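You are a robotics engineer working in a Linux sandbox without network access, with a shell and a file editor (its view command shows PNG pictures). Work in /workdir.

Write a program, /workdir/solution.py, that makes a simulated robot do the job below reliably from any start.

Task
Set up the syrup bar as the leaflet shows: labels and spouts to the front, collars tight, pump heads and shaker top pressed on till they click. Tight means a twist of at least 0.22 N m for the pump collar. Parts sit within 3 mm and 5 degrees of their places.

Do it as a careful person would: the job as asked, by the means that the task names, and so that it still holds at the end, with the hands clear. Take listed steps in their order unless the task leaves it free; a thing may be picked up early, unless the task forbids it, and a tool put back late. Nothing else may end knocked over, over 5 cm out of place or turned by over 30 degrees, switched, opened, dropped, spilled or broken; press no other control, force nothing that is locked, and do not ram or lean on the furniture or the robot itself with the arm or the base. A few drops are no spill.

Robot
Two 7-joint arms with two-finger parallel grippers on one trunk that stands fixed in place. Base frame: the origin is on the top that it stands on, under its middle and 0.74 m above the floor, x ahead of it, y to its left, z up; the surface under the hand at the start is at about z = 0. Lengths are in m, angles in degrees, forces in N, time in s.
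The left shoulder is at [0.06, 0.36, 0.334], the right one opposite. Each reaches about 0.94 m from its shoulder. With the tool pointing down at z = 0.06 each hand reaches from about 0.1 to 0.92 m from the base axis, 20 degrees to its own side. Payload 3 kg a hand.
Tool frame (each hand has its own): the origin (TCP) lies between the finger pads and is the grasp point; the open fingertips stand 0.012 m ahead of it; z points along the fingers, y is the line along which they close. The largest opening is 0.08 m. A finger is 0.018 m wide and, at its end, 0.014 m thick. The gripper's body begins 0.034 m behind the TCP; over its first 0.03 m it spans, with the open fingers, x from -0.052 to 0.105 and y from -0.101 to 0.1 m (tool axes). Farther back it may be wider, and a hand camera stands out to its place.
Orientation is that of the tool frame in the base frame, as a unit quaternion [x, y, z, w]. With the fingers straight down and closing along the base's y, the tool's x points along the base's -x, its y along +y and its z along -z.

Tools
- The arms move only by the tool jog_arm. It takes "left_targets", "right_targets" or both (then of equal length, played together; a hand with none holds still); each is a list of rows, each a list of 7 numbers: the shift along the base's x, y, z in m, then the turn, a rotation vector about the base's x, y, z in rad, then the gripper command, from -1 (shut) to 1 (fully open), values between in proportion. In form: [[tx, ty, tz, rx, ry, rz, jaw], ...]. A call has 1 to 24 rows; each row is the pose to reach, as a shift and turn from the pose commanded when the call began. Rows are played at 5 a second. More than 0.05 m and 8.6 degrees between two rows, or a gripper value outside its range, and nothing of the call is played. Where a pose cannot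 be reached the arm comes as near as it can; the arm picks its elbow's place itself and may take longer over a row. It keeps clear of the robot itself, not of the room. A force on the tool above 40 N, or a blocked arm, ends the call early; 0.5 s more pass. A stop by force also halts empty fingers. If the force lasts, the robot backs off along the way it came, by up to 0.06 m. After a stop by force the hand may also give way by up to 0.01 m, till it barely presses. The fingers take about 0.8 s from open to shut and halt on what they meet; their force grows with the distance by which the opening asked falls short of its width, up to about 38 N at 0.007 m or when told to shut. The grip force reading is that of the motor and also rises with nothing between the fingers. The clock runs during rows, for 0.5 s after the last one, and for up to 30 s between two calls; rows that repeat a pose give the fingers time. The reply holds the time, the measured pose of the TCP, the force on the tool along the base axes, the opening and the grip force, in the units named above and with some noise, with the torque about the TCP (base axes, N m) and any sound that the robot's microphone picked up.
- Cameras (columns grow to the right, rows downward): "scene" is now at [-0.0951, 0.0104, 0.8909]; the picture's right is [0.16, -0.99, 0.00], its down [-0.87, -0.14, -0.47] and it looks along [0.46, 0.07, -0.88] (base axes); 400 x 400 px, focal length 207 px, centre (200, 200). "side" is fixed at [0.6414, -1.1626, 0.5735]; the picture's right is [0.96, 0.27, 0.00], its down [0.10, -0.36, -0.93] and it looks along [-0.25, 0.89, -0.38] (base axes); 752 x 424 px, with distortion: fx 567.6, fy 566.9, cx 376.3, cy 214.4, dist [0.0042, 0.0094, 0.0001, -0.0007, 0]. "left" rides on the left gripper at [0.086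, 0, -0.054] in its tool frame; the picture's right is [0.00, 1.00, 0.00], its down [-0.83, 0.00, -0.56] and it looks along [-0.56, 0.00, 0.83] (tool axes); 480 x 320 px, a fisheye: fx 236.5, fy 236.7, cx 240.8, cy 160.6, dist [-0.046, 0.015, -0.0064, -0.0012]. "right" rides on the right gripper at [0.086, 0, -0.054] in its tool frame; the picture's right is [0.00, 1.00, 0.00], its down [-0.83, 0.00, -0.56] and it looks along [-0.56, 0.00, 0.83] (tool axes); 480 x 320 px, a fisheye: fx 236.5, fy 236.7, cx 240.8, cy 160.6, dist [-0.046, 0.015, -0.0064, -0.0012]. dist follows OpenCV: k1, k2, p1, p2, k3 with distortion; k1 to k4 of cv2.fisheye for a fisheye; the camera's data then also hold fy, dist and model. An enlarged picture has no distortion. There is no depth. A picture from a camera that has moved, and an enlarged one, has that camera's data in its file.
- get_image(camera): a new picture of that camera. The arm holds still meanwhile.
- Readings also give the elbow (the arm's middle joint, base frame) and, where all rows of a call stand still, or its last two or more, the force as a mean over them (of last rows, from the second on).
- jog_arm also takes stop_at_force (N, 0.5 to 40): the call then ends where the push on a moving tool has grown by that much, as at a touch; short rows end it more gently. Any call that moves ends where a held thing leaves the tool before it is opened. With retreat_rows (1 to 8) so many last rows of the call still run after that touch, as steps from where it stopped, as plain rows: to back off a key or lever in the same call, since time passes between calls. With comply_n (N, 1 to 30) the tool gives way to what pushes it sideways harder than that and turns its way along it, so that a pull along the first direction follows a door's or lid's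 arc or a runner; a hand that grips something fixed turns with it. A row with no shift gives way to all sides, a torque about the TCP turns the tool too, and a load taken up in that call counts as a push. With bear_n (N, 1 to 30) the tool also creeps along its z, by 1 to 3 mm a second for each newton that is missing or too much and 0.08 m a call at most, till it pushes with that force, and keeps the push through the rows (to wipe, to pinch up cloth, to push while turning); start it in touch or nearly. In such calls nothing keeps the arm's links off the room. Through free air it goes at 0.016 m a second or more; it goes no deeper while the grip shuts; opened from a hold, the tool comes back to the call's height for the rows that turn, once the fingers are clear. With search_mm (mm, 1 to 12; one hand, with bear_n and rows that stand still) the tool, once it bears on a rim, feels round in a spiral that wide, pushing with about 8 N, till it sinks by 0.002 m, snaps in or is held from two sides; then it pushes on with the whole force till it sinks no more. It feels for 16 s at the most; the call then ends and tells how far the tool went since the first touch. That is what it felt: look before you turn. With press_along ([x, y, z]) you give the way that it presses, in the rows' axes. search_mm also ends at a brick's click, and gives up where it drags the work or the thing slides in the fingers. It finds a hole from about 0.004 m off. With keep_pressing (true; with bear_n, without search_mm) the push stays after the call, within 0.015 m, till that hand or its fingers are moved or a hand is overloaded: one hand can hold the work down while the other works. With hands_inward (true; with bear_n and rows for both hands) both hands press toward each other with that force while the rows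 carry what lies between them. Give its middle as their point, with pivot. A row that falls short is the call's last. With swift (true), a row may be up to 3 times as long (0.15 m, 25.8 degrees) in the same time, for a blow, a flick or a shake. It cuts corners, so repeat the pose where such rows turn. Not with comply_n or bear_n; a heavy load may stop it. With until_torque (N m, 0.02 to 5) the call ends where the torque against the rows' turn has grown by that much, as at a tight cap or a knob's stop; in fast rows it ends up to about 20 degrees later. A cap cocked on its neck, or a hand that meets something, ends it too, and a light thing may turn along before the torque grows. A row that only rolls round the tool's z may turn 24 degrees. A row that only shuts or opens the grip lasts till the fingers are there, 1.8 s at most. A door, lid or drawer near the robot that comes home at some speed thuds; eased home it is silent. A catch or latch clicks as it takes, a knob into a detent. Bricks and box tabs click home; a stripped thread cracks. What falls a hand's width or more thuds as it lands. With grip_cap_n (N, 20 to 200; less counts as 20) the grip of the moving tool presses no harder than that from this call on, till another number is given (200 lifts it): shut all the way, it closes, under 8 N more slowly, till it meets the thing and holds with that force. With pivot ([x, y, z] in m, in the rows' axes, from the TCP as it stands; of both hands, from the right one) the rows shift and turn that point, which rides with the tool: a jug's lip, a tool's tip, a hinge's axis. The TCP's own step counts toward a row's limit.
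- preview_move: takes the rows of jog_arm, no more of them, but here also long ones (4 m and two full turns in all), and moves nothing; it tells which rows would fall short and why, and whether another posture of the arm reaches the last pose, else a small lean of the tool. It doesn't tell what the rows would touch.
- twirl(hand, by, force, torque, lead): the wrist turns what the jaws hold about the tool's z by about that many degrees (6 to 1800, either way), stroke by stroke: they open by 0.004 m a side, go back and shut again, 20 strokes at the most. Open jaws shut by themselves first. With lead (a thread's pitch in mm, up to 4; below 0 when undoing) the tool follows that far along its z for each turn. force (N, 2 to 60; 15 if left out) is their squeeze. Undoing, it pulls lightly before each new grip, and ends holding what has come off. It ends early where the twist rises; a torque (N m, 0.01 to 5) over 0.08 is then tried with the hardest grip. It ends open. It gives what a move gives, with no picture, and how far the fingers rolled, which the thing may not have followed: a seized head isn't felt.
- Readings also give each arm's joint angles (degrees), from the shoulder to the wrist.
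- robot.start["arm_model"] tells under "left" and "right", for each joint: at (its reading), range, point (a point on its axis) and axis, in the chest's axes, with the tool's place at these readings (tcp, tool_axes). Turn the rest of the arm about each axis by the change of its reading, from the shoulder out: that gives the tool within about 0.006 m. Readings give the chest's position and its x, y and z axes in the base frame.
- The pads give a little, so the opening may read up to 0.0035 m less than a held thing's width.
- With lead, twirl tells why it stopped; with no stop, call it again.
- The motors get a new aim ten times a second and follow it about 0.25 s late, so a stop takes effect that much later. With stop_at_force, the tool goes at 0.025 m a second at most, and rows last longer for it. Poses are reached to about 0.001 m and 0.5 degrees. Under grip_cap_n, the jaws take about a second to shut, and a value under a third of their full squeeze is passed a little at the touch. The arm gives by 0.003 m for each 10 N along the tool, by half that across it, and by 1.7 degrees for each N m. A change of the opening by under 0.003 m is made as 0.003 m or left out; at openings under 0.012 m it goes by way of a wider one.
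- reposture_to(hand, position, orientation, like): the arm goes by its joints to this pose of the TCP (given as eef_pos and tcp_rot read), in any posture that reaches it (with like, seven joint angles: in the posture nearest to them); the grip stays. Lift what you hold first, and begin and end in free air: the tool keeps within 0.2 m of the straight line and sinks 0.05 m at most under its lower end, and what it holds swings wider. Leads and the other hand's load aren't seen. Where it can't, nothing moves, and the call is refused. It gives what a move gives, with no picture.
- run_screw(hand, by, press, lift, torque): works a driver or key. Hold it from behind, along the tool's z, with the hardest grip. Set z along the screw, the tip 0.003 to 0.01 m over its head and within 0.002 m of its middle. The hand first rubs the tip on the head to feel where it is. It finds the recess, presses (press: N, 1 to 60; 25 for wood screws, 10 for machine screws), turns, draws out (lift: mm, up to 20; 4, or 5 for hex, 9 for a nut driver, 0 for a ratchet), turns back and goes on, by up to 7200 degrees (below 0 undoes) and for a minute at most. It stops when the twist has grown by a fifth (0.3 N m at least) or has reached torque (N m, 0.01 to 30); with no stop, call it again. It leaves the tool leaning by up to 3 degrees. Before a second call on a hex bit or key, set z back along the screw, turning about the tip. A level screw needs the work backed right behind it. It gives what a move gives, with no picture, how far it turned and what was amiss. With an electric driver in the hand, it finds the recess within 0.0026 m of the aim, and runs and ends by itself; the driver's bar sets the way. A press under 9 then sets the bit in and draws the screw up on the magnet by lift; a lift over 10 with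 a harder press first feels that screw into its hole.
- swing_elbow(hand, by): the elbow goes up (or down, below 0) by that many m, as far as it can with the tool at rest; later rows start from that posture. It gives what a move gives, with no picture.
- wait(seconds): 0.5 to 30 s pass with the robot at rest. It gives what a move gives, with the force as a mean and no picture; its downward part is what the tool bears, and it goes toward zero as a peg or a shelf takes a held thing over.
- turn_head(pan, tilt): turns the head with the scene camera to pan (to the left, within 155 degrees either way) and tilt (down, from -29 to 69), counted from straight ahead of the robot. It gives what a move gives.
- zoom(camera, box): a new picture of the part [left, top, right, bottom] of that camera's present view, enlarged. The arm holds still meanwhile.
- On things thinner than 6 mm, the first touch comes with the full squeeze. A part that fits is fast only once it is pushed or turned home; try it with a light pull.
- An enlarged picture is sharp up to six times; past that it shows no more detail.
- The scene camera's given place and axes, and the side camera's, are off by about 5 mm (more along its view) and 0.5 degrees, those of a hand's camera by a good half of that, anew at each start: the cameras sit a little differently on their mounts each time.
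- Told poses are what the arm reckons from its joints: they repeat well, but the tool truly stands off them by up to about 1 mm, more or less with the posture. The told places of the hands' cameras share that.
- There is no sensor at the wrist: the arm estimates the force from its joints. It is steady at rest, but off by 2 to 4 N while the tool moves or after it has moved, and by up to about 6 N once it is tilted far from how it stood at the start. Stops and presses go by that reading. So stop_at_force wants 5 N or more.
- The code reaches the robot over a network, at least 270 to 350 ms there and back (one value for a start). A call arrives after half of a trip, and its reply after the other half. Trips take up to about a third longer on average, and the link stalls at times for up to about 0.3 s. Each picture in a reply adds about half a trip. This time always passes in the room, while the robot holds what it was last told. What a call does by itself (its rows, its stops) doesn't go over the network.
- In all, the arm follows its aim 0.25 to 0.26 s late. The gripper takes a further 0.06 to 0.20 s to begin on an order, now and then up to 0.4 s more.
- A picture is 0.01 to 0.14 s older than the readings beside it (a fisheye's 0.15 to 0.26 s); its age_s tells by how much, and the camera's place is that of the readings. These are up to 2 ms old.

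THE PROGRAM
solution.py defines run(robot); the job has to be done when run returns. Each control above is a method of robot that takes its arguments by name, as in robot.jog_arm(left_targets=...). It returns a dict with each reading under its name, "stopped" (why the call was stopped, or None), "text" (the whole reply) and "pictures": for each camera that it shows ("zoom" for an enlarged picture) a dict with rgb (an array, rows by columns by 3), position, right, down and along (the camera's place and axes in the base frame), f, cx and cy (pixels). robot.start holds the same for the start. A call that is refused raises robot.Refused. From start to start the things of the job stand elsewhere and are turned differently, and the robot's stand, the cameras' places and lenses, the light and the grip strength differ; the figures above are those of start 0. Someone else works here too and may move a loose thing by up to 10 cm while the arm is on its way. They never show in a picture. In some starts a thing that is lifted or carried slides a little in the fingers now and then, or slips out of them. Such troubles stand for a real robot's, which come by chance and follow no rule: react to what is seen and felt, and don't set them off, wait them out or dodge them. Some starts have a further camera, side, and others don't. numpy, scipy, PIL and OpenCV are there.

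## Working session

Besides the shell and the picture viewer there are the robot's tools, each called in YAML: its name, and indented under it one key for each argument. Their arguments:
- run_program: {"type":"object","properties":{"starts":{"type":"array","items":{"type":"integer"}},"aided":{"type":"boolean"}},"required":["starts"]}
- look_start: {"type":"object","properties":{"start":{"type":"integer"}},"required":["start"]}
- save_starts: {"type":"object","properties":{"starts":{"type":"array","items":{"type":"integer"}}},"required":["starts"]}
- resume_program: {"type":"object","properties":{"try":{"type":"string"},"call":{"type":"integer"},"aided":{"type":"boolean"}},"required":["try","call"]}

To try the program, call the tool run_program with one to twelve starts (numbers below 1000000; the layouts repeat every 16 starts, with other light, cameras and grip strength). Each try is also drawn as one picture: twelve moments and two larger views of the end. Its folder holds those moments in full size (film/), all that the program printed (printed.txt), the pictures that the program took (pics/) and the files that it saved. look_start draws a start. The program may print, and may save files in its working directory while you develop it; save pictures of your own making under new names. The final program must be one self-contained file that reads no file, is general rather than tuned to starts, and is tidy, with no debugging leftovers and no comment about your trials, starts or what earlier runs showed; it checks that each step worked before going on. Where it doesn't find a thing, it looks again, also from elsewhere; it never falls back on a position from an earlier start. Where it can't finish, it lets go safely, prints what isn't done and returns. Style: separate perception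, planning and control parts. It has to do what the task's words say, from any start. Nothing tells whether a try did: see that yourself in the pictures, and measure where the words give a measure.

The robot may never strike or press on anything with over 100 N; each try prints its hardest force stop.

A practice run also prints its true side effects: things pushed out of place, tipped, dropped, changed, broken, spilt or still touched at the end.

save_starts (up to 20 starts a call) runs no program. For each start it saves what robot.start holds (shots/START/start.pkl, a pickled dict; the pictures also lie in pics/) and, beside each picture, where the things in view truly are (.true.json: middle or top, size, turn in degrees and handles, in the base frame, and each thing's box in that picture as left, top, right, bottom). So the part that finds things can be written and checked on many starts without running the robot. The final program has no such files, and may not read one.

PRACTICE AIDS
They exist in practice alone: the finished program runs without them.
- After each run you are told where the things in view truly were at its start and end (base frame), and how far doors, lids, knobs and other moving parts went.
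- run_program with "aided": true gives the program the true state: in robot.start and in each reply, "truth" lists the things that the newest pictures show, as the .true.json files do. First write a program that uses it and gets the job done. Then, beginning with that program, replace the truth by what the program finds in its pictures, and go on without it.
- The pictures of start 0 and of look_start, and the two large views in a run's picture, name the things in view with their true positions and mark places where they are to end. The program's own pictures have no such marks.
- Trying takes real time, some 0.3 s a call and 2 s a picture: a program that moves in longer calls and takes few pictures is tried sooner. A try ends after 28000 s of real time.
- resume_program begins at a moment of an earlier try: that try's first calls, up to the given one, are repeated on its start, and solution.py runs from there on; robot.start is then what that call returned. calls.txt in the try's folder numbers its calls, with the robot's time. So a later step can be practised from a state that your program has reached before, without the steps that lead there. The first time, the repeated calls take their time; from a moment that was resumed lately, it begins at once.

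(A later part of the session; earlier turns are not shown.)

```bash
cd /workdir; cat dev/p2b_find.py; sed -n 1,140p dev/p3b_grasp.py
```

```text
# ======================================================================================================
# Perception, part 2: finding the things on the table
# ======================================================================================================

WHOLE_AREA = np.array([[-0.02, 0.78], [-0.85, 0.85]])


@dataclass
class Paint:
    """The tint that a thing shows at the points `core` (its brightness, redness and blueness against the table's)
    and not at the points `halo`, and the share of its edges that can be made out from afar."""
    core: np.ndarray
    tint: tuple
    spread: tuple
    clarity: float = 0.62
    halo: np.ndarray = field(default_factory=lambda: np.zeros((0, 3)))

    def likeness(self, colours, table):
        tints = (colours - table) @ [[1 / 3, 1, 0], [1 / 3, -1, -1], [1 / 3, 0, 1]]
        return np.exp(-0.5 * (tints - self.tint) ** 2 @ np.power(self.spread, -2)).astype(np.float32)


def lattice(xs, ys, zs):
    return np.stack(np.meshgrid(xs, ys, zs), -1).reshape(-1, 3)


def rings(z, *radii):
    return np.vstack([circle(radius, z, 12)[:, :3] for radius in radii])


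FLASK_CORE = lattice((-0.02, 0.02), (-0.02, 0.02), (0.04, 0.06, 0.08, 0.09, 0.1))
PAINTS = {
    STAND: Paint(lattice(np.linspace(-0.18, 0.18, 12), (-0.05, 0, 0.05), [0.03]), (-0.8, 0, 0.1), (0.35, 0.17, 0.14), 0.5),
    RACK: Paint(lattice((-0.1, -0.052, 0, 0.052, 0.1), (-0.015, 0, 0.015), [RACK_Z]), (-0.1, 0.12, -0.17), (0.3, 0.08, 0.08), 0.72),
    TROUGH: Paint(lattice(np.linspace(-0.13, 0.13, 9), (-0.01, 0, 0.01), [0.02]), (0.1, -0.07, 0.13), (0.45, 0.12, 0.09), 0.56),
    FLASKS[0]: Paint(FLASK_CORE, (0.05, 0, -0.2), (0.3, 0.07, 0.08)),
    FLASKS[1]: Paint(FLASK_CORE, (-0.86, 0.14, 0.02), (0.35, 0.16, 0.1)),
    FLASKS[2]: Paint(FLASK_CORE, (-0.72, 0.6, 0.15), (0.35, 0.22, 0.12)),
    FLASKS[3]: Paint(FLASK_CORE, (-0.5, -0.45, -0.32), (0.35, 0.2, 0.17)),
    SHAKER: Paint(rings(0.03, 0.007, 0.014, 0.02), (-0.07, 0.23, 0.14), (0.3, 0.12, 0.08), 0.38),
    HEAD: Paint(rings(0.02, 0.007), (-0.75, -0.1, 0.17), (0.35, 0.12, 0.1), 0.7),
    COLLAR: Paint(rings(0.017, 0.012), (-0.15, 0.12, -0.54), (0.45, 0.15, 0.2), 0.75),
    TOP: Paint(rings(0.0177, 0.01, 0.018), (0.1, -0.08, 0.14), (0.6, 0.15, 0.12), 0.48),
}


def fallen_paint(shape):
    """A fallen part shows its tint about its axis, and fewer of its edges."""
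    paint = replace(PAINTS[COLLAR], tint=(-0.75, 0.25, -0.65)) if shape.kind is COLLAR else PAINTS[shape.kind]
    heights = paint.core[:, 2] if shape.kind in FLASKS else apply(inverse(shape.rest), shape.lid * UP)[2]
    core = apply(shape.rest, paint.core * [0.5, 0.5, 0] + np.outer(heights, UP)) if shape.righted is shape.kind else paint.core
    return replace(paint, core=core, clarity=0.85 * paint.clarity)


PAINTS.update({shape: fallen_paint(shape) for kind in PAINTS for shape in FALLEN.get(kind, [])})
PAINTS[LYING_PUMP] = Paint(
    apply(LYING_PUMP.rest, np.vstack([lattice([0], [0], np.arange(0.03, 0.15, 0.015)), lattice([0], span(0, 0.005), (0.085, 0.11))])),
    (0.28, -0.06, 0.11), (0.3, 0.08, 0.04), 0.66, halo=lattice(np.arange(-0.045, 0.1, 0.015), span(0, 0.022), [0.005]))


def plan_view(picture, z, step, area):
    """The picture's colours on a level grid at height z, the grid's points, and which of them it shows."""
    x, y = (np.arange(low, high, step) for low, high in area)
    points = np.stack([*np.meshgrid(x, y), np.full((len(y), len(x)), z)], -1)
    uv = picture.project(points)
    coarse = points[::4, ::4]
    covered = hidden(coarse.reshape(-1, 3), picture.eye, picture.blockers).reshape(coarse.shape[:2])
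    shown = picture.shows(uv) & ~np.repeat(np.repeat(covered, 4, 0), 4, 1)[:len(y), :len(x)]
    blur = 0.4 * step / picture.grain(points.mean((0, 1)))
    return sample(picture.tones(blur).image, uv), points, shown


def table_colour(picture, area):
    colours, _, shown = plan_view(picture, 0, 0.004, area)
    return np.median(colours[shown] if shown.any() else colours.reshape(-1, 3), axis=0)


def table_edges(picture, table):
    """The table's area, from where its colour ends at the sides and from the dark gap at its far edge."""
    colours, points, shown = plan_view(picture, 0, 0.004, np.array([[0.3, 0.92], [-1.0, 1.0]]))
    x, y = points[0, :, 0], points[:, 0, 1]
    plain = Paint(None, (-0.1, 0, 0), (0.45, 0.12, 0.15)).likeness(colours, table) > 0.25
    share = (plain & shown)[:, x < 0.75].sum(1) / shown[:, x < 0.75].sum(1).clip(1)
    left = y[(y > 0.42) & ((ndimage.maximum_filter1d(share, 15, origin=-7) < 0.2) | (y == y[-1]))][0]
    brightness = np.median(colours[(y > left - 1.0) & (y < left)].mean(-1), axis=0)
    far = x[x > 0.7][np.gradient(brightness)[x > 0.7].argmin()]
    return np.array([[WHOLE_AREA[0, 0], far], [WHOLE_AREA[1, 0], left]])


def lid_template(shape, yaw, step, half):
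    """Layers that correlate with edge directions along the lid's outline and with the right colour inside it."""
    rows, spin = np.vstack(shape.edges(UP)), np.exp(1j * yaw)
    rows = rows[np.abs(rows[:, 2] - shape.lid) < 0.0025]
    edge, along, core, halo = ((v[:, 0] + 1j * v[:, 1]) * spin for v in (rows, rows[:, 3:], PAINTS[shape].core, PAINTS[shape].halo))
    template = np.zeros((2 * half + 1, 2 * half + 1, 3), np.float32)
    for layer, places, weights in ((0, edge, -(along ** 2).real), (1, edge, -(along ** 2).imag), (2, core, 0.5), (2, halo, -0.7)):
        cells = tuple(np.round(v / step).astype(int) + half for v in (places.imag, places.real))
        np.add.at(template[..., layer], cells, weights / max(1, len(places)))
    return template


def lid_matches(shape, picture, area, table):
    """Upright poses within the area at which the picture looks most like the shape's lid, the best first."""
    step = max(np.clip(shape.radius / 30, 0.0008, 0.003), picture.grain(np.r_[area.mean(1), 0]))
    half = int(shape.radius / step) + 1
    colours, points, shown = plan_view(picture, shape.lid, step, area + [-half * step, half * step])
    if shown.sum() < 100:
        return
    image = cv2.GaussianBlur(colours, (0, 0), 0.6)
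    noise = np.median(np.linalg.norm(np.diff(image, axis=1), axis=-1)[shown[:, 1:]]) + 0.004
    likeness = PAINTS[shape].likeness(cv2.GaussianBlur(colours, (0, 0), 0.0015 / step), table) * shown
    layers = cv2.GaussianBlur(np.dstack([Tones(image, noise, 1).edges * shown[..., None], likeness]), (0, 0), 0.6)
    likely = cv2.dilate(cv2.GaussianBlur(likeness, (0, 0), 0.005 / step), np.ones((int(max(0.025, shape.radius) / step),) * 2)) > 0.35
    patches = ndimage.find_objects(ndimage.label(likely[half:-half, half:-half])[0])
    points, best = points[half:-half, half:-half], np.zeros(np.subtract(shown.shape, 2 * half), np.float32)
    best_yaw = np.zeros(best.shape)
    for yaw in np.linspace(0, shape.symmetry, int(shape.symmetry * half / 2.5) + 1, endpoint=False):
        template = lid_template(shape, yaw, step, half)
        for patch in patches:
            score = cv2.matchTemplate(layers[tuple(slice(s.start, s.stop + 2 * half) for s in patch)], template, cv2.TM_CCORR)
            best_yaw[patch][score > best[patch]], best[patch] = yaw, np.maximum(best[patch], score)
    while best.max() > 0.2:
        cell = np.unravel_index(best.argmax(), best.shape)
        yield upright(*points[cell][:2], 0, best_yaw[cell])
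        cv2.circle(best, (int(cell[1]), int(cell[0])), int(min(1.5 * shape.radius, 0.035) / step), 0, -1)


def spot(shape, picture, area, count, taken=(), freedom=RESTING):
    """Sightings (score, pose) of the shape standing within the area and clear of the solids `taken`, the surest first."""
    table, paint, found = table_colour(picture, area), PAINTS[shape], []
    for T in lid_matches(shape, picture, area, table):
        if len(taken) and distances(taken, apply(T, paint.core * [1, 1, 0] + 0.01 * UP)).min() < 0:
            continue
        yaws = (0, np.pi) if shape is STAND else (0,)
        slack = (0.009 + shape.radius / 6, np.pi) if isinstance(shape, Fallen) else (0.009, 0)
        fit = max((locate(shape, T @ upright(0, 0, 0, yaw), picture, *slack, freedom) for yaw in yaws), key=lambda fit: fit.support)
        core, halo = (sample(picture.tones(1).image, picture.project(apply(fit.pose, points))) for points in (paint.core, paint.halo))
        hue = paint.likeness(np.median(core, axis=0), table) ** 0.3 * (1 - paint.likeness(halo, table).sum() / (len(halo) + 1))
        share = len(fit.sure) / len(Outline(shape, fit.pose, picture, whole=True).points)
        found.append((fit.support / paint.clarity * hue * min(1, share / 0.7), fit.pose))
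        if sum(score > 0.9 for score, _ in found) >= count or len(found) == count + 8:
            break
    return sorted(found, key=lambda sighting: -sighting[0])


def spot_leaflet(picture, area):
    guesses = [upright(0.56, area[1, 1] - 0.65, 0, yaw) for yaw in np.arange(-115, -64, 2.5) * DEG]
    starts = search(LEAFLET, guesses, grid_of(0.006, (0.16, 0, 0), (0, 0.35, 0)), picture, 0.006, 2)
    return max((locate(LEAFLET, start, picture, 0.035, 2 * DEG) for start in starts), key=lambda fit: fit.support)


def label_signs(T, picture):
    """For each face of a flask that the picture shows well (by quarter turns from its front): how much it looks like
    the label, which has dark lettering on paper under a coloured band."""
    x, z = np.arange(-0.015, 0.015, 0.0004), np.arange(0.036, 0.086, 0.0004)
    signs = {}
    for quarter in range(4):
        face = T @ upright(0, 0, 0, quarter * np.pi / 2)
        points = apply(face, lattice(x, [-0.025], z)).reshape(len(x), len(z), 3)
        uv, probes = picture.project(points), points[::12, ::12].reshape(-1, 3)
        facing = unit(picture.eye - points.mean((0, 1))) @ -face[:3, 1]
        if facing > 0.27 and picture.shows(uv).all() and hidden(probes, picture.eye, picture.blockers).mean() < 0.2:
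            colours = sample(picture.tones(0.7).image, uv)
            strokes = cv2.morphologyEx(colours.mean(-1), cv2.MORPH_BLACKHAT, np.ones((1, 31)))
            paper, band = (np.median(colours[:, np.abs(z - height) < 0.004], axis=(0, 1)) for height in (0.067, 0.081))
            signs[quarter] = np.sqrt(np.percentile(strokes[:, np.abs(z - 0.054) < 0.009], 90) * max(0.0, (paper - band).max()))
    return signs


# ======================================================================================================
# Planning, part 2: the room, the places of the parts, and which hand takes what and how
# ======================================================================================================

STANDOFF, MOST_TILT, ELBOW_ROOM = 0.07, 67 * DEG, 0.16
SPINS = np.arange(0, 360, 30) * DEG
TILTS = tuple(np.radians([0, -15, 15, -30, 27, -45]))
PARKS = {hand: [np.array([swing, -10, 0, -50, 0, 60, 0]) * DEG for swing in swings]
         for hand, swings in (("left", (-25, -30, 15, 0)), ("right", (0, 35, -15)))}


@dataclass(eq=False)
class Thing:
    """`signs` tells for the faces of a flask seen so far how much each looks like its label; `carrier` is the thing
    that this one sits in or on. One that `fell` may lie any way up."""
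    shape: Shape
    pose: np.ndarray
    signs: dict = field(default_factory=dict)
    carrier: "Thing" = None
    put_by: bool = False
    placed: bool = False
    fell: bool = False

    @property
    def bottom(self):
        """The lowest thing of the pile that this one is in."""
        return self.carrier.bottom if self.carrier else self


class Room:
    """The table's area between the walls, the things on it, those that are not where they were, and the height up
    to which unknown things may stand."""

    def __init__(self):
        self.area, self.things, self.lost, self.unknown_height = WHOLE_AREA.copy(), [], [], 0.0

    def bulk(self, without=()):
        return [solid for thing in self.things if thing not in without for solid in moved(thing.shape.bulk, thing.pose)]

    def blockers(self, without=()):
        return [solid for thing in self.things if thing not in without for solid in moved(thing.shape.opaque, thing.pose)]

    def solids(self, without=()):
        far, left = self.area[:, 1]
        return [box((-1, 2), (-2, 2), (-1, self.unknown_height)), box((far, 2), (-2, 2), (-1, 3)),
                box((-1, 2), (left, 2), (-1, 3))] + self.bulk(without)

    def all(self, shape):
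        return [thing for thing in self.things if thing.shape.kind is shape]

    def has_room_for(self, shape, T):
        return ((apply(T, shape.points)[:, :2] < self.area[:, 1] - 0.005).all()
                and distances(self.bulk(), T[:3, 3] + 0.01 * UP).min() > min(shape.radius, 0.014))

    def pile(self, thing):
        """The thing with all that it carries."""
        return [thing] + [part for rider in self.things + self.lost if rider.carrier is thing for part in self.pile(rider)]

    def move(self, thing, T):
        change = T @ inverse(thing.pose)
        for part in self.pile(thing):
            part.pose = change @ part.pose

    def lose(self, thing):
        pile = self.pile(thing)
        self.lost += [part for part in pile if part in self.things]
        self.things = [part for part in self.things if part not in pile]

    def add(self, shape, T):
        """Enters a thing that has been found; a lost one comes back with what it carried."""
        thing = next((thing for thing in self.lost if thing.shape.kind is shape.kind), None)
        if thing is None:
            thing = Thing(shape, T)
            self.things += [thing] + [Thing(PUMP, T @ upright(x, 0, RACKED_Z), carrier=thing) for x in RACK_HOLES if shape is RACK]
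            return thing
        if shape is RACK and T[:3, 0] @ thing.pose[:3, 0] < 0:
            T = T @ upright(0, 0, 0, np.pi)
        self.move(thing, T)
        thing.shape = shape
        self.things += self.pile(thing)
        self.lost = [part for part in self.lost if part not in self.things]
        return thing


@dataclass(eq=False)
class Site:
    """The place of a part: `seat` in the frame of the part at the site `base`. It meets that part `entry` above its
    seat, a light push brings it down to `rest`, and both are measured with it held at each of the heights `looks`.
    A part is `fast` once it has clicked or is tight."""
    name: str
    shape: Shape
    base: "Site" = None
    seat: tuple = (0, 0, 0)
    entry: float = 0.0
    looks: tuple = ()
    rest: float = 0.0
    thing: Thing = None
    fast: bool = False
    done: bool = False

    @property
    def stand(self):
        return self.base.stand if self.base else self.thing

    @property
    def pose(self):
        return upright(*apply(self.base.thing.pose, self.seat), yaw_of(self.stand.pose))

    def take(self, thing):
        self.thing, thing.carrier, thing.placed = thing, self.base.thing, True

    def vacate(self):
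        self.thing.carrier, self.thing.placed, self.thing.fell = None, False, True
        self.thing, self.fast, self.done = None, False, False

    def twist(self, thing):
        """By how much the part has to be turned to face the front."""
        return wrap(yaw_of(self.pose) - yaw_of(thing.pose))

    @property
    def caught(self):
        """The height below which the part can't be standing on the rim, even if it has slid in the fingers."""
        return max(self.rest + 0.002, self.entry - 0.008)

    @property
    def targets(self):
        """The poses that are right for the part."""
        return turned_poses([self.pose]) if HOLDS[self.shape].round else [self.pose]


def leaflet_steps(stand):
    """The sites in the order of the leaflet."""
    base = Site("stand", STAND, thing=stand)
    trough = Site("drip trough", TROUGH, base, (TROUGH_X, TROUGH_Y, FLOOR_Z), 0.006, (0.035, 0.01))
    flasks = [Site(shape.name, shape, base, (x, POCKET_Y, FLOOR_Z), 0.028, (0.058, 0.033)) for shape, x in zip(FLASKS, POCKET_X)]
    pumps = [Site(f"pump of the {flask.name}", PUMP, flask, (0, 0, 0.019), 0.028, (0.145, 0.048)) for flask in flasks]
    collars = [Site(f"collar of the {pump.base.name}", COLLAR, pump, (0, 0, COLLAR_Z), 0.028, (0.088,), 0.0145) for pump in pumps]
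    heads = [Site(f"head of the {pump.base.name}", HEAD, pump, (0, 0, 0.145), 0.011, (0.045,), 0.0075) for pump in pumps]
```

```bash
cd /workdir; sed -n 140,400p dev/p3b_grasp.py; cat dev/p4_move.py
```

```text
    heads = [Site(f"head of the {pump.base.name}", HEAD, pump, (0, 0, 0.145), 0.011, (0.045,), 0.0075) for pump in pumps]
    shaker = Site("sprinkle shaker", SHAKER, base, (RING_X, POCKET_Y, FLOOR_Z), 0.02, (0.05,))
    return [trough, *flasks, *pumps, *collars, *heads, shaker, Site("shaker top", TOP, shaker, (0, 0, 0.0575), 0.01, (0.05,), 0.004)]


@dataclass(eq=False)
class Hold:
    """How a shape is gripped. The fingertips reach down to `floor` in its frame, at the place `at`, where it is `width`
    wide; leaning fingers may stay `short` of that place. The hand may have any of the `headings` and `tilts` on it, and
    it is the same after any of the turns `spins`. Jaws that come turned by one of the `skews` turn the thing into line
    as they close. It is clear of its old place after rising by `lift`, and may lean by `max_lean` on its way."""
    floor: float
    width: float
    opening: float
    headings: tuple = (0.0,)
    spins: tuple = tuple(SPINS)
    tilts: tuple = TILTS
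    skews: tuple = (0.0,)
    at: tuple = (0.0, 0.0)
    short: float = 0.0
    lift: float = 0.04
    max_lean: float = 50 * DEG

    @property
    def round(self):
        return len(self.spins) > 2

    def fits(self, width):
        """Whether jaws that are shut down to this width hold the thing."""
        return max(self.width / 2, self.width - 0.005) < width < self.width + 0.004

    def grips(self, tilt):
        """Poses of the tool in the thing's frame."""
        height = self.floor + 0.012 * np.cos(tilt) + 0.009 * abs(np.sin(tilt))
        return [upright(*self.at, height, heading) @ tool_pose((-self.short * np.sign(tilt), 0, 0), 0, tilt) for heading in self.headings]


HOLDS = {
    TROUGH: Hold(0.008, 0.0015, 0.018, (0.0, np.pi), (0.0, np.pi), at=(0.0, -0.0192), lift=0.06),
    PUMP: Hold(0.1195, 0.012, 0.03, lift=0.14),
    COLLAR: Hold(0.003, 0.0368, 0.054, tilts=(0.0,)),
    HEAD: Hold(0.002, 0.028, 0.046, tuple(np.radians([90, -90, 70, 110, -70, -110, 55, 125, -55, -125])), (0.0,)),
    SHAKER: Hold(0.032, 0.044, 0.062, max_lean=12 * DEG),
    TOP: Hold(0.002, 0.0464, 0.064),
    **{flask: Hold(0.116, 0.028, 0.05, tuple(SPINS), (0.0,), lift=0.06, max_lean=10 * DEG) for flask in FLASKS}}

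# Holds for things that stand close to the robot's body or to other things. All but the trough's serve only to put them by.
MAKESHIFTS = {
    TROUGH: [replace(HOLDS[TROUGH], at=(x, -0.0192)) for x in (-0.05, 0.05)],
    COLLAR: [replace(HOLDS[COLLAR], tilts=TILTS[1:]), replace(HOLDS[COLLAR], floor=0.0015, tilts=TILTS[4:], short=0.01)],
    HEAD: [Hold(0.004, 0.069, 0.08, (0.0, np.pi), (0.0,), at=(0.0, -0.0205)),
           Hold(0.006, 0.008, 0.03, HOLDS[HEAD].headings[:2], (0.0,), TILTS + (-50 * DEG,), (0.0, 15 * DEG, -15 * DEG), (0.0, -0.049))],
    TOP: [replace(HOLDS[TOP], tilts=TILTS[4:], short=0.008)]}


def lying_hold(shape, x, floor, width=None, lift=0.04):
    """A hold across a fallen part, with the hand leaning so far that it can turn the part up close to the table."""
    low, high = shape.points[:, 1].min(), shape.points[:, 1].max()
    width = width or high - low
    return Hold(floor, width, min(width + 0.018, 0.08), (0.0, np.pi), (0.0,) if shape.symmetry else tuple(SPINS),
                tuple(np.radians([0, 15, 25, 30, -15, -30, -45, -60])), at=(x, (low + high) / 2), lift=lift, max_lean=np.pi)


LYING_HOLDS = {PUMP: (-0.039, 0.002, 0.012, 0.14), SHAKER: (-0.012, 0.008), COLLAR: (-0.004, 0.004), TOP: (-0.003, 0.004),
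               HEAD: (-0.0035, 0.0015), **{flask: (-0.03, 0.018) for flask in FLASKS}}
HOLDS.update({shape: lying_hold(shape, *LYING_HOLDS[kind]) for kind, shapes in FALLEN.items() for shape in shapes})
MAKESHIFTS.update({shape: [Hold(0.003, np.ptp(shape.points[:, 0]), 0.046, HOLDS[HEAD].headings[:2], (0.0,))]
                   for shape in FALLEN[HEAD] + FALLEN[COLLAR][:1] + FALLEN[TOP][:1]})
MAKESHIFTS[LYING_PUMP] = [replace(HOLDS[LYING_PUMP], at=(x, 0.0), width=width, opening=0.036 + 1.5 * width,
                                  skews=tuple(np.radians([0, 25, -25, 50, -50]))) for x, width in ((0.0, 0.018), (0.055, 0.006))]


@dataclass
class Load:
    """A thing in a hand, with its pose `held` in the tool's frame and the pose `source` that it was taken from. After
    so many `tries` at a site it is put by. Once `jolted`, it may have swung between the pads."""
    thing: Thing
    hold: Hold
    held: np.ndarray
    source: np.ndarray = None
    tries: int = 2
    jolted: bool = False

    @property
    def grip(self):
        return inverse(self.held)

    def balls(self):
        """Balls on the tool that cover the thing."""
        rows = []
        for solid in moved(self.thing.shape.bulk, self.held):
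            half = np.add(solid.half, (solid.radius, solid.radius, 0))
            axis = half.argmax()
            radius = max(0.008, solid.radius if solid.radius and axis == 2 else np.linalg.norm(np.delete(half, axis)))
            end = max(0.0, half[axis] - 0.6 * radius)
            rows += [(8, *apply(solid.frame, along * np.eye(3)[axis]), radius) for along in np.linspace(-end, end, int(1.5 * end / radius) + 2)]
        return np.array(rows)


def turned_poses(poses):
    return [T @ upright(0, 0, 0, spin) for T in poses for spin in SPINS]


def view_pose(point, heading, tilt, distance):
    """The tool pose from which the hand camera looks straight at the point."""
    tool = tool_pose((0, 0, 0), heading, tilt)
    return shifted(tool, point - apply(tool @ CAMERA_ON_TOOL, distance * UP))


@dataclass
class Reach:
    """A hand goes along `path` from `posture`, while the other arm rests at `park`, within `space`."""
    cost: float
    hand: str
    path: list
    posture: np.ndarray
    park: np.ndarray
    space: Space


def cheapest_first(reaches):
    return sorted(reaches, key=lambda reach: reach.cost)


class Planner:
    """Chooses hands, grips and postures. `body` tells how the arms stand now; reaches like the `failed` ones are shunned."""

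    def __init__(self, body, room):
        self.body, self.room, self.failed = body, room, []

    def space(self, hand, other_posture, without=(), **load):
        arms = self.body.arms
        return Space(arms[hand], self.room.solids(without), arms[OTHER[hand]], other_posture, **load)

    def parks(self, hand):
        """The postures high above the table in which an arm can rest clear of the walls."""
        space = self.space(hand, PARKS[OTHER[hand]][0])
        return [q for q in PARKS[hand] if min(space.clearances(q)) > 0.005] or PARKS[hand][:1]

    def reaches(self, hand, paths, opening=0.08, without=(), near=None):
        """The ways of going along any of the paths, the best first."""
        near = self.body.posture(hand) if near is None else near
        crowded = any(apart(path[0], self.body.arms[OTHER[hand]].base) < 0.35 for path in paths[:1])
        found = []
        for rank, park in enumerate(self.parks(OTHER[hand])[:3] if crowded else PARKS[OTHER[hand]][:1]):
            space = self.space(hand, park, without, opening=opening)
            for path in paths:
                handicap = 0.5 * (rank > 0) + 3 * sum(old.hand == hand and np.abs(old.path[0] - path[0]).max() < 0.1 for old in self.failed)
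                found += [Reach(cost + handicap, hand, path, q, park, space) for cost, q in space.best_postures(path, near)[:2]]
            if any(reach.cost < 2.2 for reach in found):
                break
        return cheapest_first(found)

    def change_cost(self, hand):
        """What it costs to use this hand if the other one has to be parked first."""
        return 0.8 * (not any(self.body.is_at(OTHER[hand], park) for park in PARKS[OTHER[hand]]))

    def views(self, point, headings, distance, hands=HANDS, without=(), tilts=TILTS[:5]):
        """Reaches from which a hand camera has a free view of the point, the best first."""
        found, blockers = [], self.room.blockers(without)
        for tilt in tilts:
            if any(reach.cost < 1.5 + 3 * abs(tilt) for reach in found):
                continue
            tools = [view_pose(point, heading, tilt, distance) for heading in headings]
            paths = [[T] for T in tools if not hidden(point[None], (T @ CAMERA_ON_TOOL)[:3, 3], blockers)[0]]
            for hand in hands if paths else ():
                for reach in self.reaches(hand, paths):
                    shadow = arm_shadow(self.body.arms[hand], reach.posture, 5) + arm_shadow(self.body.arms[OTHER[hand]], reach.park)
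                    if not hidden(point[None], (reach.path[0] @ CAMERA_ON_TOOL)[:3, 3], shadow)[0]:
                        found.append(replace(reach, cost=reach.cost + 3 * abs(tilt) + self.change_cost(hand)))
        return cheapest_first(found)

    def pickings(self, hand, load):
        grasps = [load.thing.pose @ upright(0, 0, 0, spin) @ load.grip for spin in load.hold.spins]
        grasps = [pose(T[:3, 3], turn("z", skew) @ T[:3, :3]) for T in grasps for skew in load.hold.skews]
        return self.reaches(hand, [[backed(T, STANDOFF), T, raised(T, load.hold.lift)] for T in grasps], load.hold.opening)

    def placings(self, hand, load, targets, height, near=None):
        grasps = [T for T in (target @ load.grip for target in targets) if T[2, 2] < -np.cos(MOST_TILT)]
        without = [load.thing] + (self.room.all(PUMP) if load.thing.shape is COLLAR else [])
        return self.reaches(hand, [[raised(T, height), T, backed(T, STANDOFF)] for T in grasps], load.hold.opening, without, near)

    def carrying(self, hand, other_posture, load):
        return self.space(hand, other_posture, [load.thing], opening=load.hold.width, load=load.balls(), max_lean=load.hold.max_lean)

    def connects(self, load, picking, placing):
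        lifted = self.body.arms[picking.hand].follow(picking.posture[None], picking.path)[0][-1, 0]
        return self.carrying(picking.hand, placing.park, load).way(lifted, placing.posture) is not None

    def choices(self, thing, holds):
        """(handicap, hand, load) for each way of holding the thing, the most natural first."""
        found = []
        for hold in holds:
            for tilt in hold.tilts:
                for rank, grip in enumerate(hold.grips(tilt)):
                    awkwardness = 4 * abs(tilt) + 0.2 * (rank // 2) * (thing.shape is HEAD) + 1.5 * (hold.at != holds[0].at or hold.short > 0)
                    found += [(awkwardness + self.change_cost(hand), hand, Load(thing, hold, inverse(grip))) for hand in HANDS]
        return sorted(found, key=lambda choice: choice[0])

    def transfer(self, thing, holds, targets, height, limit=np.inf):
        """The best (load, pickings) that cost less than `limit` for taking the thing to one of the target poses, or None."""
        best = None
        for handicap, hand, load in self.choices(thing, holds):
            picks = self.pickings(hand, load) if handicap + 1 < limit else []
            if picks and handicap + picks[0].cost < limit:
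                for place in self.placings(hand, load, targets, height, picks[0].posture)[:3]:
                    cost = handicap + picks[0].cost + place.cost
                    if cost < limit and self.connects(load, picks[0], place):
                        best, limit = (load, picks), cost
        return best

    def within_reach(self, thing, holds):
        return any(self.pickings(hand, load) for _, hand, load in self.choices(thing, holds))

    def free_spots(self, thing, shape):
        """Upright poses where the thing can stand in this shape, the roomiest first: on the bare table between the arms, or
        for a pump in its rack."""
        if shape is PUMP:
            holes = [rack.pose @ upright(x, 0, RACKED_Z) for rack in self.room.all(RACK) for x in RACK_HOLES]
            return [T for T in holes if all(apart(T, pump.pose) > 0.02 for pump in self.room.all(PUMP) if pump is not thing)]
        points = lattice(np.arange(0.18, 0.56, 0.02), self.room.area[1, 1] - np.arange(0.16, 1.15, 0.02), [0.01])
        bases = [cylinder(0.2, (0, 0.3), *arm.base[:2, 3]) for arm in self.body.arms.values()]
        room = distances(self.room.bulk([thing]) + bases, points).min(1) - shape.radius
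        merit = np.minimum(room, 0.07) - 0.06 * np.linalg.norm(points[:, :2] - (0.3, 0), axis=1)
        spots = []
        for k in np.argsort(-merit):
            if room[k] > 0.02 and all(np.linalg.norm(points[k, :2] - spot[:2, 3]) > 0.07 for spot in spots):
                spots.append(upright(*points[k, :2]))
        return spots

    def rests(self, thing, shunned=()):
        """For each of the best free spots well away from the solids `shunned`, the poses in which the thing can be put by
        there. A fallen part is turned up for choice."""
        ways = [(thing.shape.righted, thing.shape.risen, 5)] if isinstance(thing.shape, Fallen) else []
        for shape, attitude, count in ways + [(thing.shape, np.eye(4), 3)]:
            spots = [spot for spot in self.free_spots(thing, shape) if not shunned or distances(shunned, spot[:3, 3]).min() > ELBOW_ROOM]
            for spot in spots[:count]:
                yield [T @ attitude for T in turned_poses([spot])]


# ======================================================================================================
# Control, part 1: moves and pictures
# ======================================================================================================

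GIVE = 0.0006


class Refusal(Trouble):
    """The robot would not make a move, and stands as it stood."""


class Body:
    """The arms and grippers, with their latest readings, the poses and openings last asked of them, and what was heard."""

    def __init__(self, robot):
        self.robot, self.readings = robot, robot.start
        self.arms = {hand: Arm(hand, robot.start["arm_model"][hand]) for hand in HANDS}
        self.jaws = {hand: 0.08 for hand in HANDS}
        self.aims = {hand: self.tool(hand) for hand in HANDS}
        self.sounds = []

    def call(self, name, **arguments):
        try:
            reply = getattr(self.robot, name)(**arguments)
        except self.robot.Refused as refusal:
            raise Refusal(f"{name} was refused: {refusal}") from None
        if "left_eef_pos" in reply:
            self.readings = reply
        self.sounds += [line for line in reply["text"].splitlines() if line.startswith("heard")]
        return reply

    def tool(self, hand):
        return pose(self.readings[hand + "_eef_pos"], Rotation.from_quat(self.readings[hand + "_tcp_rot"]).as_matrix())

    def posture(self, hand):
        return self.arms[hand].from_readings(self.readings[hand + "_joint angles"])

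    def is_at(self, hand, posture):
        return (np.abs(self.posture(hand) - posture).max() < 15 * DEG
                and np.abs(self.tool(hand) - self.arms[hand].tool(posture)).max() < 0.02)

    def width(self, hand):
        return self.readings[hand + "_width"]

    def jog(self, hand, steps, **options):
        """Plays rows of shifts and turns, with the jaws as they were last told."""
        rows = [[*map(float, step), self.jaws[hand] / 0.04 - 1] for step in steps]
        reply = self.call("jog_arm", **{hand + "_targets": rows}, **options)
        aim, last = self.aims[hand], np.array(rows[-1])
        aim = pose(aim[:3, 3] + last[:3], Rotation.from_rotvec(last[3:6]).as_matrix() @ aim[:3, :3])
        strayed = reply["stopped"] or "bear_n" in options or np.linalg.norm(aim[:3, 3] - self.tool(hand)[:3, 3]) > 0.003
        self.aims[hand] = self.tool(hand) if strayed else aim
        return reply

    def move(self, hand, T, stride=0.02, **options):
        """Goes straight to T in rows no longer than `stride`. Returns whether it got there unhindered."""
        aim = self.aims[hand]
        change = np.r_[T[:3, 3] - aim[:3, 3], rotation_between(aim, T)]
        count = min(24, int(max(np.linalg.norm(change[:3]) / stride, np.linalg.norm(change[3:]) / (7.7 * DEG))) + 1)
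        reply = self.jog(hand, np.arange(1, count + 1)[:, None] / count * change, **options)
        return not reply["stopped"] and np.linalg.norm(T[:3, 3] - self.tool(hand)[:3, 3]) < 0.008

    def glide(self, hand, T, stride=0.02, **options):
        """Goes straight to T through what ought to be free air."""
        if not self.move(hand, T, stride, **options):
            raise Trouble("the hand did not get through")

    def settle(self, hand, T, tolerance=0.0004, angle=0.5 * DEG):
        """Corrects what is left between the tool and T. The joints stick a little, so it goes by halves."""
        for _ in range(5):
            here = self.tool(hand)
            error = np.r_[T[:3, 3] - here[:3, 3], rotation_between(here, T)]
            if np.linalg.norm(error[:3] * [1, 1, 0.4]) < tolerance and np.linalg.norm(error[3:]) < angle:
                return
            self.jog(hand, [0.6 * error])

    def push_down(self, hand, travel, force):
        """Goes down slowly by `travel` and by what the arm then gives, or till it presses with the force."""
        self.move(hand, raised(self.aims[hand], -travel - 0.003 - GIVE * force), 0.002, stop_at_force=force)

    def feel_for_hole(self, hand, force=12):
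        self.jog(hand, np.zeros((3, 6)), bear_n=force, search_mm=4, press_along=[0, 0, -1])

    def twirl(self, hand, **arguments):
        reply = self.call("twirl", hand=hand, **arguments)
        self.aims[hand], self.jaws[hand] = self.tool(hand), self.width(hand)
        return reply

    def heard(self, *sounds):
        return any(sound in line for line in self.sounds for sound in sounds)

    def grip(self, hand, opening):
        self.jaws[hand] = opening
        self.jog(hand, np.zeros((1, 6)))

    def reposture(self, hand, q):
        """Moves the joints straight to the posture. Returns whether the robot made that move."""
        arm, T = self.arms[hand], self.arms[hand].tool(q)
        for _ in range(3):
            with suppress(Refusal):
                reply = self.call("reposture_to", hand=hand, position=T[:3, 3].tolist(), like=arm.to_readings(q).tolist(),
                                  orientation=Rotation.from_matrix(T[:3, :3]).as_quat().tolist())
                self.aims[hand] = self.tool(hand) if reply["stopped"] else T
                if reply["stopped"]:
                    raise Trouble(f"the arm stopped on its way: {reply['stopped']}")
                return True
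        return False

    def hand_shadow(self, hand):
        """Solids that stand for a hand's palm and fingers in the view of its own camera."""
        solids, inner = [box(span(0, 0.02), span(0, 0.1), (-0.1, -0.034))], self.width(hand) / 2
        for side in (-1, 1):
            solids += [box(span(0, 0.0095), sorted((side * inner, side * (inner + 0.016))), (-0.009, 0.012)),
                       box(span(0, 0.0115), sorted((side * (inner + 0.002), side * (inner + 0.027))), (-0.04, -0.009))]
        return moved(solids, self.tool(hand))

    def shadow(self, camera):
        """Solids that stand for the parts of the robot that may be in a camera's view."""
        arms = [solid for hand in HANDS for solid in arm_shadow(self.arms[hand], self.posture(hand), 5 if hand == camera else 8)]
        return HEAD_POST[:2] + arms + (self.hand_shadow(camera) if camera in HANDS else [])


class Cameras:
    """Takes pictures, with what is known of the cameras' mounts and of what stands in their view."""

    def __init__(self, body, room):
        self.body, self.room = body, room
        self.mounts = {camera: np.eye(4) for camera in (*HANDS, "scene")}
        self.lenses = {camera: Picture(body.readings["pictures"][camera], camera) for camera in self.mounts}

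    def picture(self, data, camera, without=()):
        return Picture(data, camera, self.mounts[camera], self.body.shadow(camera) + self.room.blockers(without))

    def zoom(self, camera, low, high):
        return self.body.call("zoom", camera=camera, box=[int(v) for v in (*low, *high)])["pictures"]["zoom"]

    def overview(self):
        """The whole table in one picture, put together from enlarged tiles of the scene camera's view."""
        lens = self.lenses["scene"]
        side, middle = int(min(0.47 * lens.focal[0], lens.size[0] / 4)), lens.size // 2
        tiles = [[self.zoom("scene", middle + side * np.array([i, j]), middle + side * np.array([i + 1, j + 1]))
                  for i in range(-2, 2)] for j in (-1, 0)]
        rgb = np.vstack([np.hstack([tile["rgb"] for tile in row]) for row in tiles])
        return self.picture({**tiles[0][0], "rgb": rgb}, "scene")

    def closeup(self, hand, points, margin, without=()):
        """An enlarged picture from a hand's camera that shows the points and a margin round them."""
        lens = self.lenses[hand]
        lens.pose = self.body.tool(hand) @ CAMERA_ON_TOOL @ self.mounts[hand]
        uv = lens.project(points)
        pixels = margin * lens.focal[0] / np.linalg.norm(points - lens.eye, axis=1, keepdims=True)
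        low, high = (np.clip(corner, (70, 5), lens.size - (70, 5)) for corner in ((uv - pixels).min(0), (uv + pixels).max(0)))
        spare = np.maximum(60 - (high - low), 0) / 2
        return self.picture(self.zoom(hand, np.maximum(low - spare, 0), np.minimum(high + spare, lens.size)), hand, without)
```

```bash
cd /workdir; cat dev/devtail.py; cat dev/build.py; cat dev/x12.py; cat dev/smoke.py
```

```text
# ---- development logger ----
import time as _time, pickle as _pickle, traceback as _tb
_LOG = open('log.txt', 'w'); _T0 = _time.time(); _PICS = []; _FITS = []
np.set_printoptions(precision=2, suppress=True, linewidth=250)
def log(*a): _LOG.write(" ".join(map(str, a)) + "\n"); _LOG.flush()
class _Spy:
    def __init__(s, robot): s.robot = robot; s.start = robot.start; s.Refused = robot.Refused; s.n = 0; s.last = robot.start; s.truth = []; s.known = {}
    def __getattr__(s, name):
        def call(**k):
            s.n += 1
            kk = {a: (round(b, 3) if isinstance(b, float) else b) for a, b in k.items() if a not in ('left_targets', 'right_targets', 'position', 'orientation', 'like', 'hand')}
            try: r = getattr(s.robot, name)(**k)
            except s.robot.Refused as e:
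                log(f'#{s.n}', name, kk, 'REFUSED', e, k.get('hand'), np.round(k.get('position', 0), 3).tolist(), np.round(k.get('like', 0), 1).tolist()); s.n -= 1; raise
            if 'truth' in r:
                s.truth = r['truth']
                for t in s.truth:
                    old = s.known.setdefault(t['name'], [])
                    if not any(np.linalg.norm(np.subtract(t['centre'], c)) < .008 for c in old):
                        if s.n > 30 and (t['foot_top_z'][0] < .012 or t['tilt'] > 15): log(f'   #{s.n} TRUTH new place', t['name'], t['centre'], t['yaw'], t['tilt'])
                        old.append(t['centre'])
            if name in ('zoom', 'get_image'):
                pic = list(r['pictures'].values())[0]
                _PICS.append(dict(n=s.n, camera=k['camera'], kind=name, position=pic['position'], cx=pic['cx'], truth=r.get('truth'),
                                  **{a: s.last[a] for a in ('left_eef_pos', 'left_tcp_rot', 'right_eef_pos', 'right_tcp_rot', 'left_width', 'right_width')}))
                log(f'#{s.n}', name, kk); return r
            if 'left_eef_pos' in r: s.last = r
            h = s.h = 'left' if 'left_targets' in k or k.get('hand') == 'left' else 'right' if name != 'wait' else getattr(s, '__dict__').get('h', 'left')
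            extra = [l for l in r['text'].split('\n') if not l.startswith(('left_', 'right_', 'chest', 'head pan', 'time_s', 'left joints', 'right joints', 'stops so far'))]
            rows = k.get(h + '_targets')
            log(f'#{s.n}', name, kk or '', h[0], (f'd={(np.array(rows[-1][:3]) * 1000).round(1)}{f" r{np.degrees(np.linalg.norm(rows[-1][3:6])):.1f}" if np.linalg.norm(rows[-1][3:6]) > .01 else ""} j={rows[-1][6]:.2f} n={len(rows)}' if rows else ''), 't', r.get('time_s'), 'p', r.get(h + '_eef_pos'), 'F', r.get(h + '_ft_force'), 'T', r.get(h + '_ft_torque'),
                'w', r.get(h + '_width'), r.get(h + '_grip_force'), f"q {r.get(h + '_joint angles')} dq {np.abs(np.array(r.get(h + '_joint angles')) - k['like']).max():.0f}" if name == 'reposture_to' else '', ' | '.join(extra))
            return r
        return call
def key(s): return s.name if s is s.kind else f'{s.name}#{FALLEN[s.kind].index(s) if s in FALLEN[s.kind] else 0}'
def truth_of(shape, T, within=.03):
    while shape is not shape.kind: shape, T = shape.righted, T @ shape.rest
    n = 'syrup stand' if shape is STAND else shape.name.replace(' flask', ' syrup flask')
    c = {STAND: (0, 0, .022), TROUGH: (0, 0, .01), PUMP: (0, 0, .078), COLLAR: (0, 0, .0085), HEAD: (0, -.0205, .0105), SHAKER: (0, 0, .034), TOP: (0, 0, .008)}.get(shape, (0, 0, .0675))
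    P = apply(T, c); L = [t for t in SPY.truth if t['name'] == n]
    t = min(L, key=lambda t: np.linalg.norm(P - t['centre'])) if L else None
    return (t, P) if t and np.linalg.norm(P - t['centre']) < within else (None, P)
def truth_error(shape, T):
    t, P = truth_of(shape, T)
    return f"ERR {((P - t['centre']) * 1000).round(1)} yaw {np.degrees(wrap(yaw_of(T) - t['yaw'] * DEG, shape.symmetry or 1e-6)):.1f} tilt {np.degrees(lean_of(T)):.1f}/{t['tilt']}" if t else ''
def _record(kind, shape, T, picture, fit, **more):
    _FITS.append(dict(kind=kind, n=SPY.n, shape=key(shape), T=T, camera=picture.camera, eye=picture.pose, blockers=[(b.frame, b.half, b.radius) for b in picture.blockers],
                      fit=fit.pose, support=fit.support, truth=truth_of(shape, T)[0], **more))
_in_hand, _locate, _calibrate, _measure, _fill = locate_in_hand, locate, calibrate, Scout.measure, Job.fill
def locate_in_hand(shape, T, tool, picture, *a):
    fit = _in_hand(shape, T, tool, picture, *a); change = inverse(tool) @ fit.pose @ inverse(T) @ tool
    _record('hand', shape, T, picture, fit, tool=tool)
    log(f'   #{SPY.n} in hand', round(fit.support, 2), len(fit.sure), (change[:3, 3] * 1000).round(1), np.degrees(Rotation.from_matrix(change[:3, :3]).as_rotvec()).round(1), truth_error(shape, fit.pose), '| before', truth_error(shape, T))
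    return fit
def locate(shape, T, picture, *a):
    global _LAST
    _LAST = _locate(shape, T, picture, *a); return _LAST
_locate_head, _locate_trough = locate_head, locate_trough
def locate_head(*a):
    global _LAST
    _LAST = _locate_head(*a); return _LAST
def locate_trough(*a):
    global _LAST
    _LAST = _locate_trough(*a); return _LAST
def calibrate(shape, pictures, *a, **k):
    fit, mount = _calibrate(shape, pictures, *a, **k)
    log('   calibrated', pictures[0].camera, truth_error(shape, fit)); return fit, mount
def _logged_measure(self, thing, picture, *a, **k):
    T = thing.pose
    try: return _measure(self, thing, picture, *a, **k)
    finally:
        fit = _LAST; _record('rest', thing.shape, T, picture, fit, args=a, looks=self.looks_of(thing) is not thing.shape, placed=thing.placed)
        log(f'   #{SPY.n} measure', key(thing.shape), round(fit.support, 2), len(fit.sure), 'moved', ((fit.pose[:3, 3] - T[:3, 3]) * 1000).round(1), round(np.degrees(wrap(yaw_of(fit.pose) - yaw_of(T))), 1), truth_error(thing.shape, fit.pose))
def _logged_fill(self, site, *a):
    log('==', site.name); checkpoint(self)
    if site is self.sites[0]: show_room(self.room)
    r = _fill(self, site, *a)
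    log('   done', site.name, [(t['name'][:11], t['centre'], t['yaw'], t['tilt']) for t in SPY.truth if np.linalg.norm(t['centre'][:2] - site.pose[:2, 3]) < .03 and 'stand' not in t['name']]); return r
_print = print
def print(*a, **k):
    log('!!', *a)
    if str(a[0])[:4] in ('Stop', 'Not ', 'The ') or 'Error' in str(a[0]): _print(*a, **k)
_add = Room.add
def _logged_add(self, shape, T):
    log(f'   #{SPY.n} found', key(shape), (T[:3, 3] * 1000).round(), truth_error(shape, T)); return _add(self, shape, T)
Scout.measure, Job.fill, Room.add = _logged_measure, _logged_fill, _logged_add
def show_room(room):
    log('area', room.area.tolist())
    for t in room.things: log('  ', t.shape.name, t.pose[:3, 3] * 1000, round(np.degrees(yaw_of(t.pose))), {k: round(float(v), 2) for k, v in t.signs.items()} or '', truth_error(t.shape, t.pose))
_run = run if 'run' in globals() else None
def run(robot):
    global SPY, _START
    SPY = _Spy(robot); _START = dict(robot.start)
    try: (globals().get('experiment') or _run)(SPY)
    except Exception:
        log(_tb.format_exc()); print(_tb.format_exc()[-200:])
    finally:
        log('REAL', round(_time.time() - _T0), 'cpu', round(_time.process_time())); _pickle.dump(_PICS, open('pics.pkl', 'wb')); _pickle.dump(_FITS, open('fits.pkl', 'wb'))
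_SHAPES = {key(s): s for s in [STAND, TROUGH, HEAD, TOP, RACK, LEAFLET, PUMP, COLLAR, SHAKER] + FLASKS + sum(FALLEN.values(), [])}
_SHAPES['x'] = Shape('x', HEAD.creases, HEAD.opaque, HEAD.bulk)
def checkpoint(job, tag=''):
    th = job.room.things + job.room.lost; ix = lambda t: None if t is None else th.index(t)
    d = dict(things=[{**vars(t), 'shape': key(t.shape), 'carrier': ix(t.carrier)} for t in th], lost=len(job.room.lost), area=job.room.area, sites=[ix(s.thing) for s in job.sites], done=[s.done for s in job.sites], fast=[s.fast for s in job.sites], mounts=job.scout.cameras.mounts,
             jaws=job.body.jaws, aims=job.body.aims, loads={h: l and (ix(l.thing), vars(l.hold), l.held) for h, l in job.mover.loads.items()}, unseen=job.scout.unseen, start=_START, last={k: v for k, v in job.body.readings.items() if k != 'pictures'})
    _pickle.dump(d, open(f'cp_{SPY.n}.pkl', 'wb')); log('CHECKPOINT', SPY.n, tag, 'cpu', round(_time.process_time()), 'real', round(_time.time() - _T0))
def restore(robot, path):
    global _START
    d = _pickle.load(open(path, 'rb')); robot.start = _START = d['start']; robot.n = int(path.split('_')[-1][:-4]); robot.last = d['last']
    job = Job(robot); job.body.readings = d['last']; job.body.jaws = d['jaws']; job.body.aims = d['aims']; job.room.area = d['area']; job.scout.cameras.mounts = d['mounts']; job.scout.unseen = d['unseen']
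    for t in d['things']:
        job.room.things.append(Thing(_SHAPES[t['shape']], t['pose'])); vars(job.room.things[-1]).update({k: v for k, v in t.items() if k != 'shape'})
    th = job.room.things; job.sites = leaflet_steps(job.room.all(STAND)[0])
    for t in th: t.carrier = None if t.carrier is None else th[t.carrier]
    k = len(th) - d['lost']; job.room.things, job.room.lost = th[:k], th[k:]
    for s, i, k in zip(job.sites, d['sites'], d['done']): s.thing, s.done = None if i is None else th[i], k
    for s, k in zip(job.sites, d.get('fast', d['done'])): s.fast = k
    job.mover.loads.update({h: l and Load(th[l[0]], Hold(**l[1]), l[2], th[l[0]].pose) for h, l in d['loads'].items()})
    return job
import sys
# usage: build.py final | build.py part1 part2 ... (dev build with logger)
P='/workdir/dev/'
ALL=['p0_head','p1_shapes','p2a_fit','p2b_find','p3_plan','p3b_grasp','p4_move','p5_scout','p6_job']
args=sys.argv[1:]
if args==['final']: parts=ALL
elif args and args[0]=='dev': parts=ALL+['devtail']+args[1:]
else: parts=args
open('/workdir/solution.py','w').write(''.join(open(P+p+'.py').read() for p in parts))

def experiment(robot):
    import random
    job = Job(robot); job.explore(); room, planner, hands, body, scout, mover = job.room, job.planner, job.hands, job.body, job.scout, job.mover
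    rng = random.Random(int(abs(room.all(STAND)[0].pose[1, 3]) * 1e6)); armed = [False]; carry = hands.carry; outcomes = []
    def dropping(hand, targets, height):
        if not armed[0]: return carry(hand, targets, height)
        armed[0] = False
        reach = planner.placings(hand, mover.loads[hand], targets, height)[0]
        mover.travel(OTHER[hand], reach.park)
        arm, q0 = body.arms[hand], body.posture(hand); way = mover.space(hand).way(q0, reach.posture)
        if way is None: return carry(hand, targets, height)
        qs = np.vstack([a + np.linspace(0, 1, 60)[:, None] * (b - a) for a, b in zip([q0] + list(way), way)])
        P = arm.tool(qs)[:, :3, 3]; s = np.r_[0, np.cumsum(np.linalg.norm(np.diff(P, axis=0), axis=1))]
        d = min(rng.uniform(.01, .12), .5 * s[-1]); k = np.searchsorted(s, d)
        for q in list(way)[:k // 60] + [qs[k]]: body.reposture(hand, q)
        steps = np.array([[np.interp(d + .035 * i, s, P[:, j]) for j in range(3)] for i in (1, 2, 3)]) - P[k]
        if not mover.space(hand).allows(body.posture(hand), [shifted(body.aims[hand], v) for v in steps]): steps = 0 * steps
        body.jaws[hand] = mover.loads[hand].hold.width + .02
        body.jog(hand, np.hstack([steps, 0 * steps])); log('== DROPPED', SPY.n, key(mover.loads[hand].thing.shape), (P[k] * 1000).round()); outcomes.append(key(mover.loads[hand].thing.shape)[:9])
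        raise Trouble('injected')
    hands.carry = dropping
    for site in job.sites:
        if not site.base.thing: continue
        armed[0] = rng.random() < (.3 if site.shape in FLASKS + [PUMP] else .6)
        try: job.fill(site)
        except Trouble as e:
            log('== FAILED', e); room.unknown_height = 0; outcomes.append('FAIL'); checkpoint(job)
            hands.give_up(); scout.cameras.overview()
            for t in room.lost + [t for t in room.things if t.fell]: INVENTORY[t.shape.kind] -= 1
            room.lost = []
            for t in room.things:
                if t.fell: t.shape, t.fell = Shape('x', t.shape.creases, t.shape.opaque, t.shape.bulk), False
    mover.park_both(); scout.cameras.overview(); _print(outcomes)
# offline smoke test of solution.py: a fake robot that refuses everything
import pickle,os,sys,tempfile
os.chdir(tempfile.mkdtemp()); g={}; exec(compile(open('/workdir/solution.py').read(),'solution.py','exec'),g)
class R:
    start=pickle.load(open('/workdir/shots/0/start.pkl','rb'))
    class Refused(Exception): pass
    def __getattr__(s,n):
        def f(**k): raise R.Refused('no')
        return f
g['run'](R())
if os.path.exists('log.txt'): print(open('log.txt').read()[-300:])
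```

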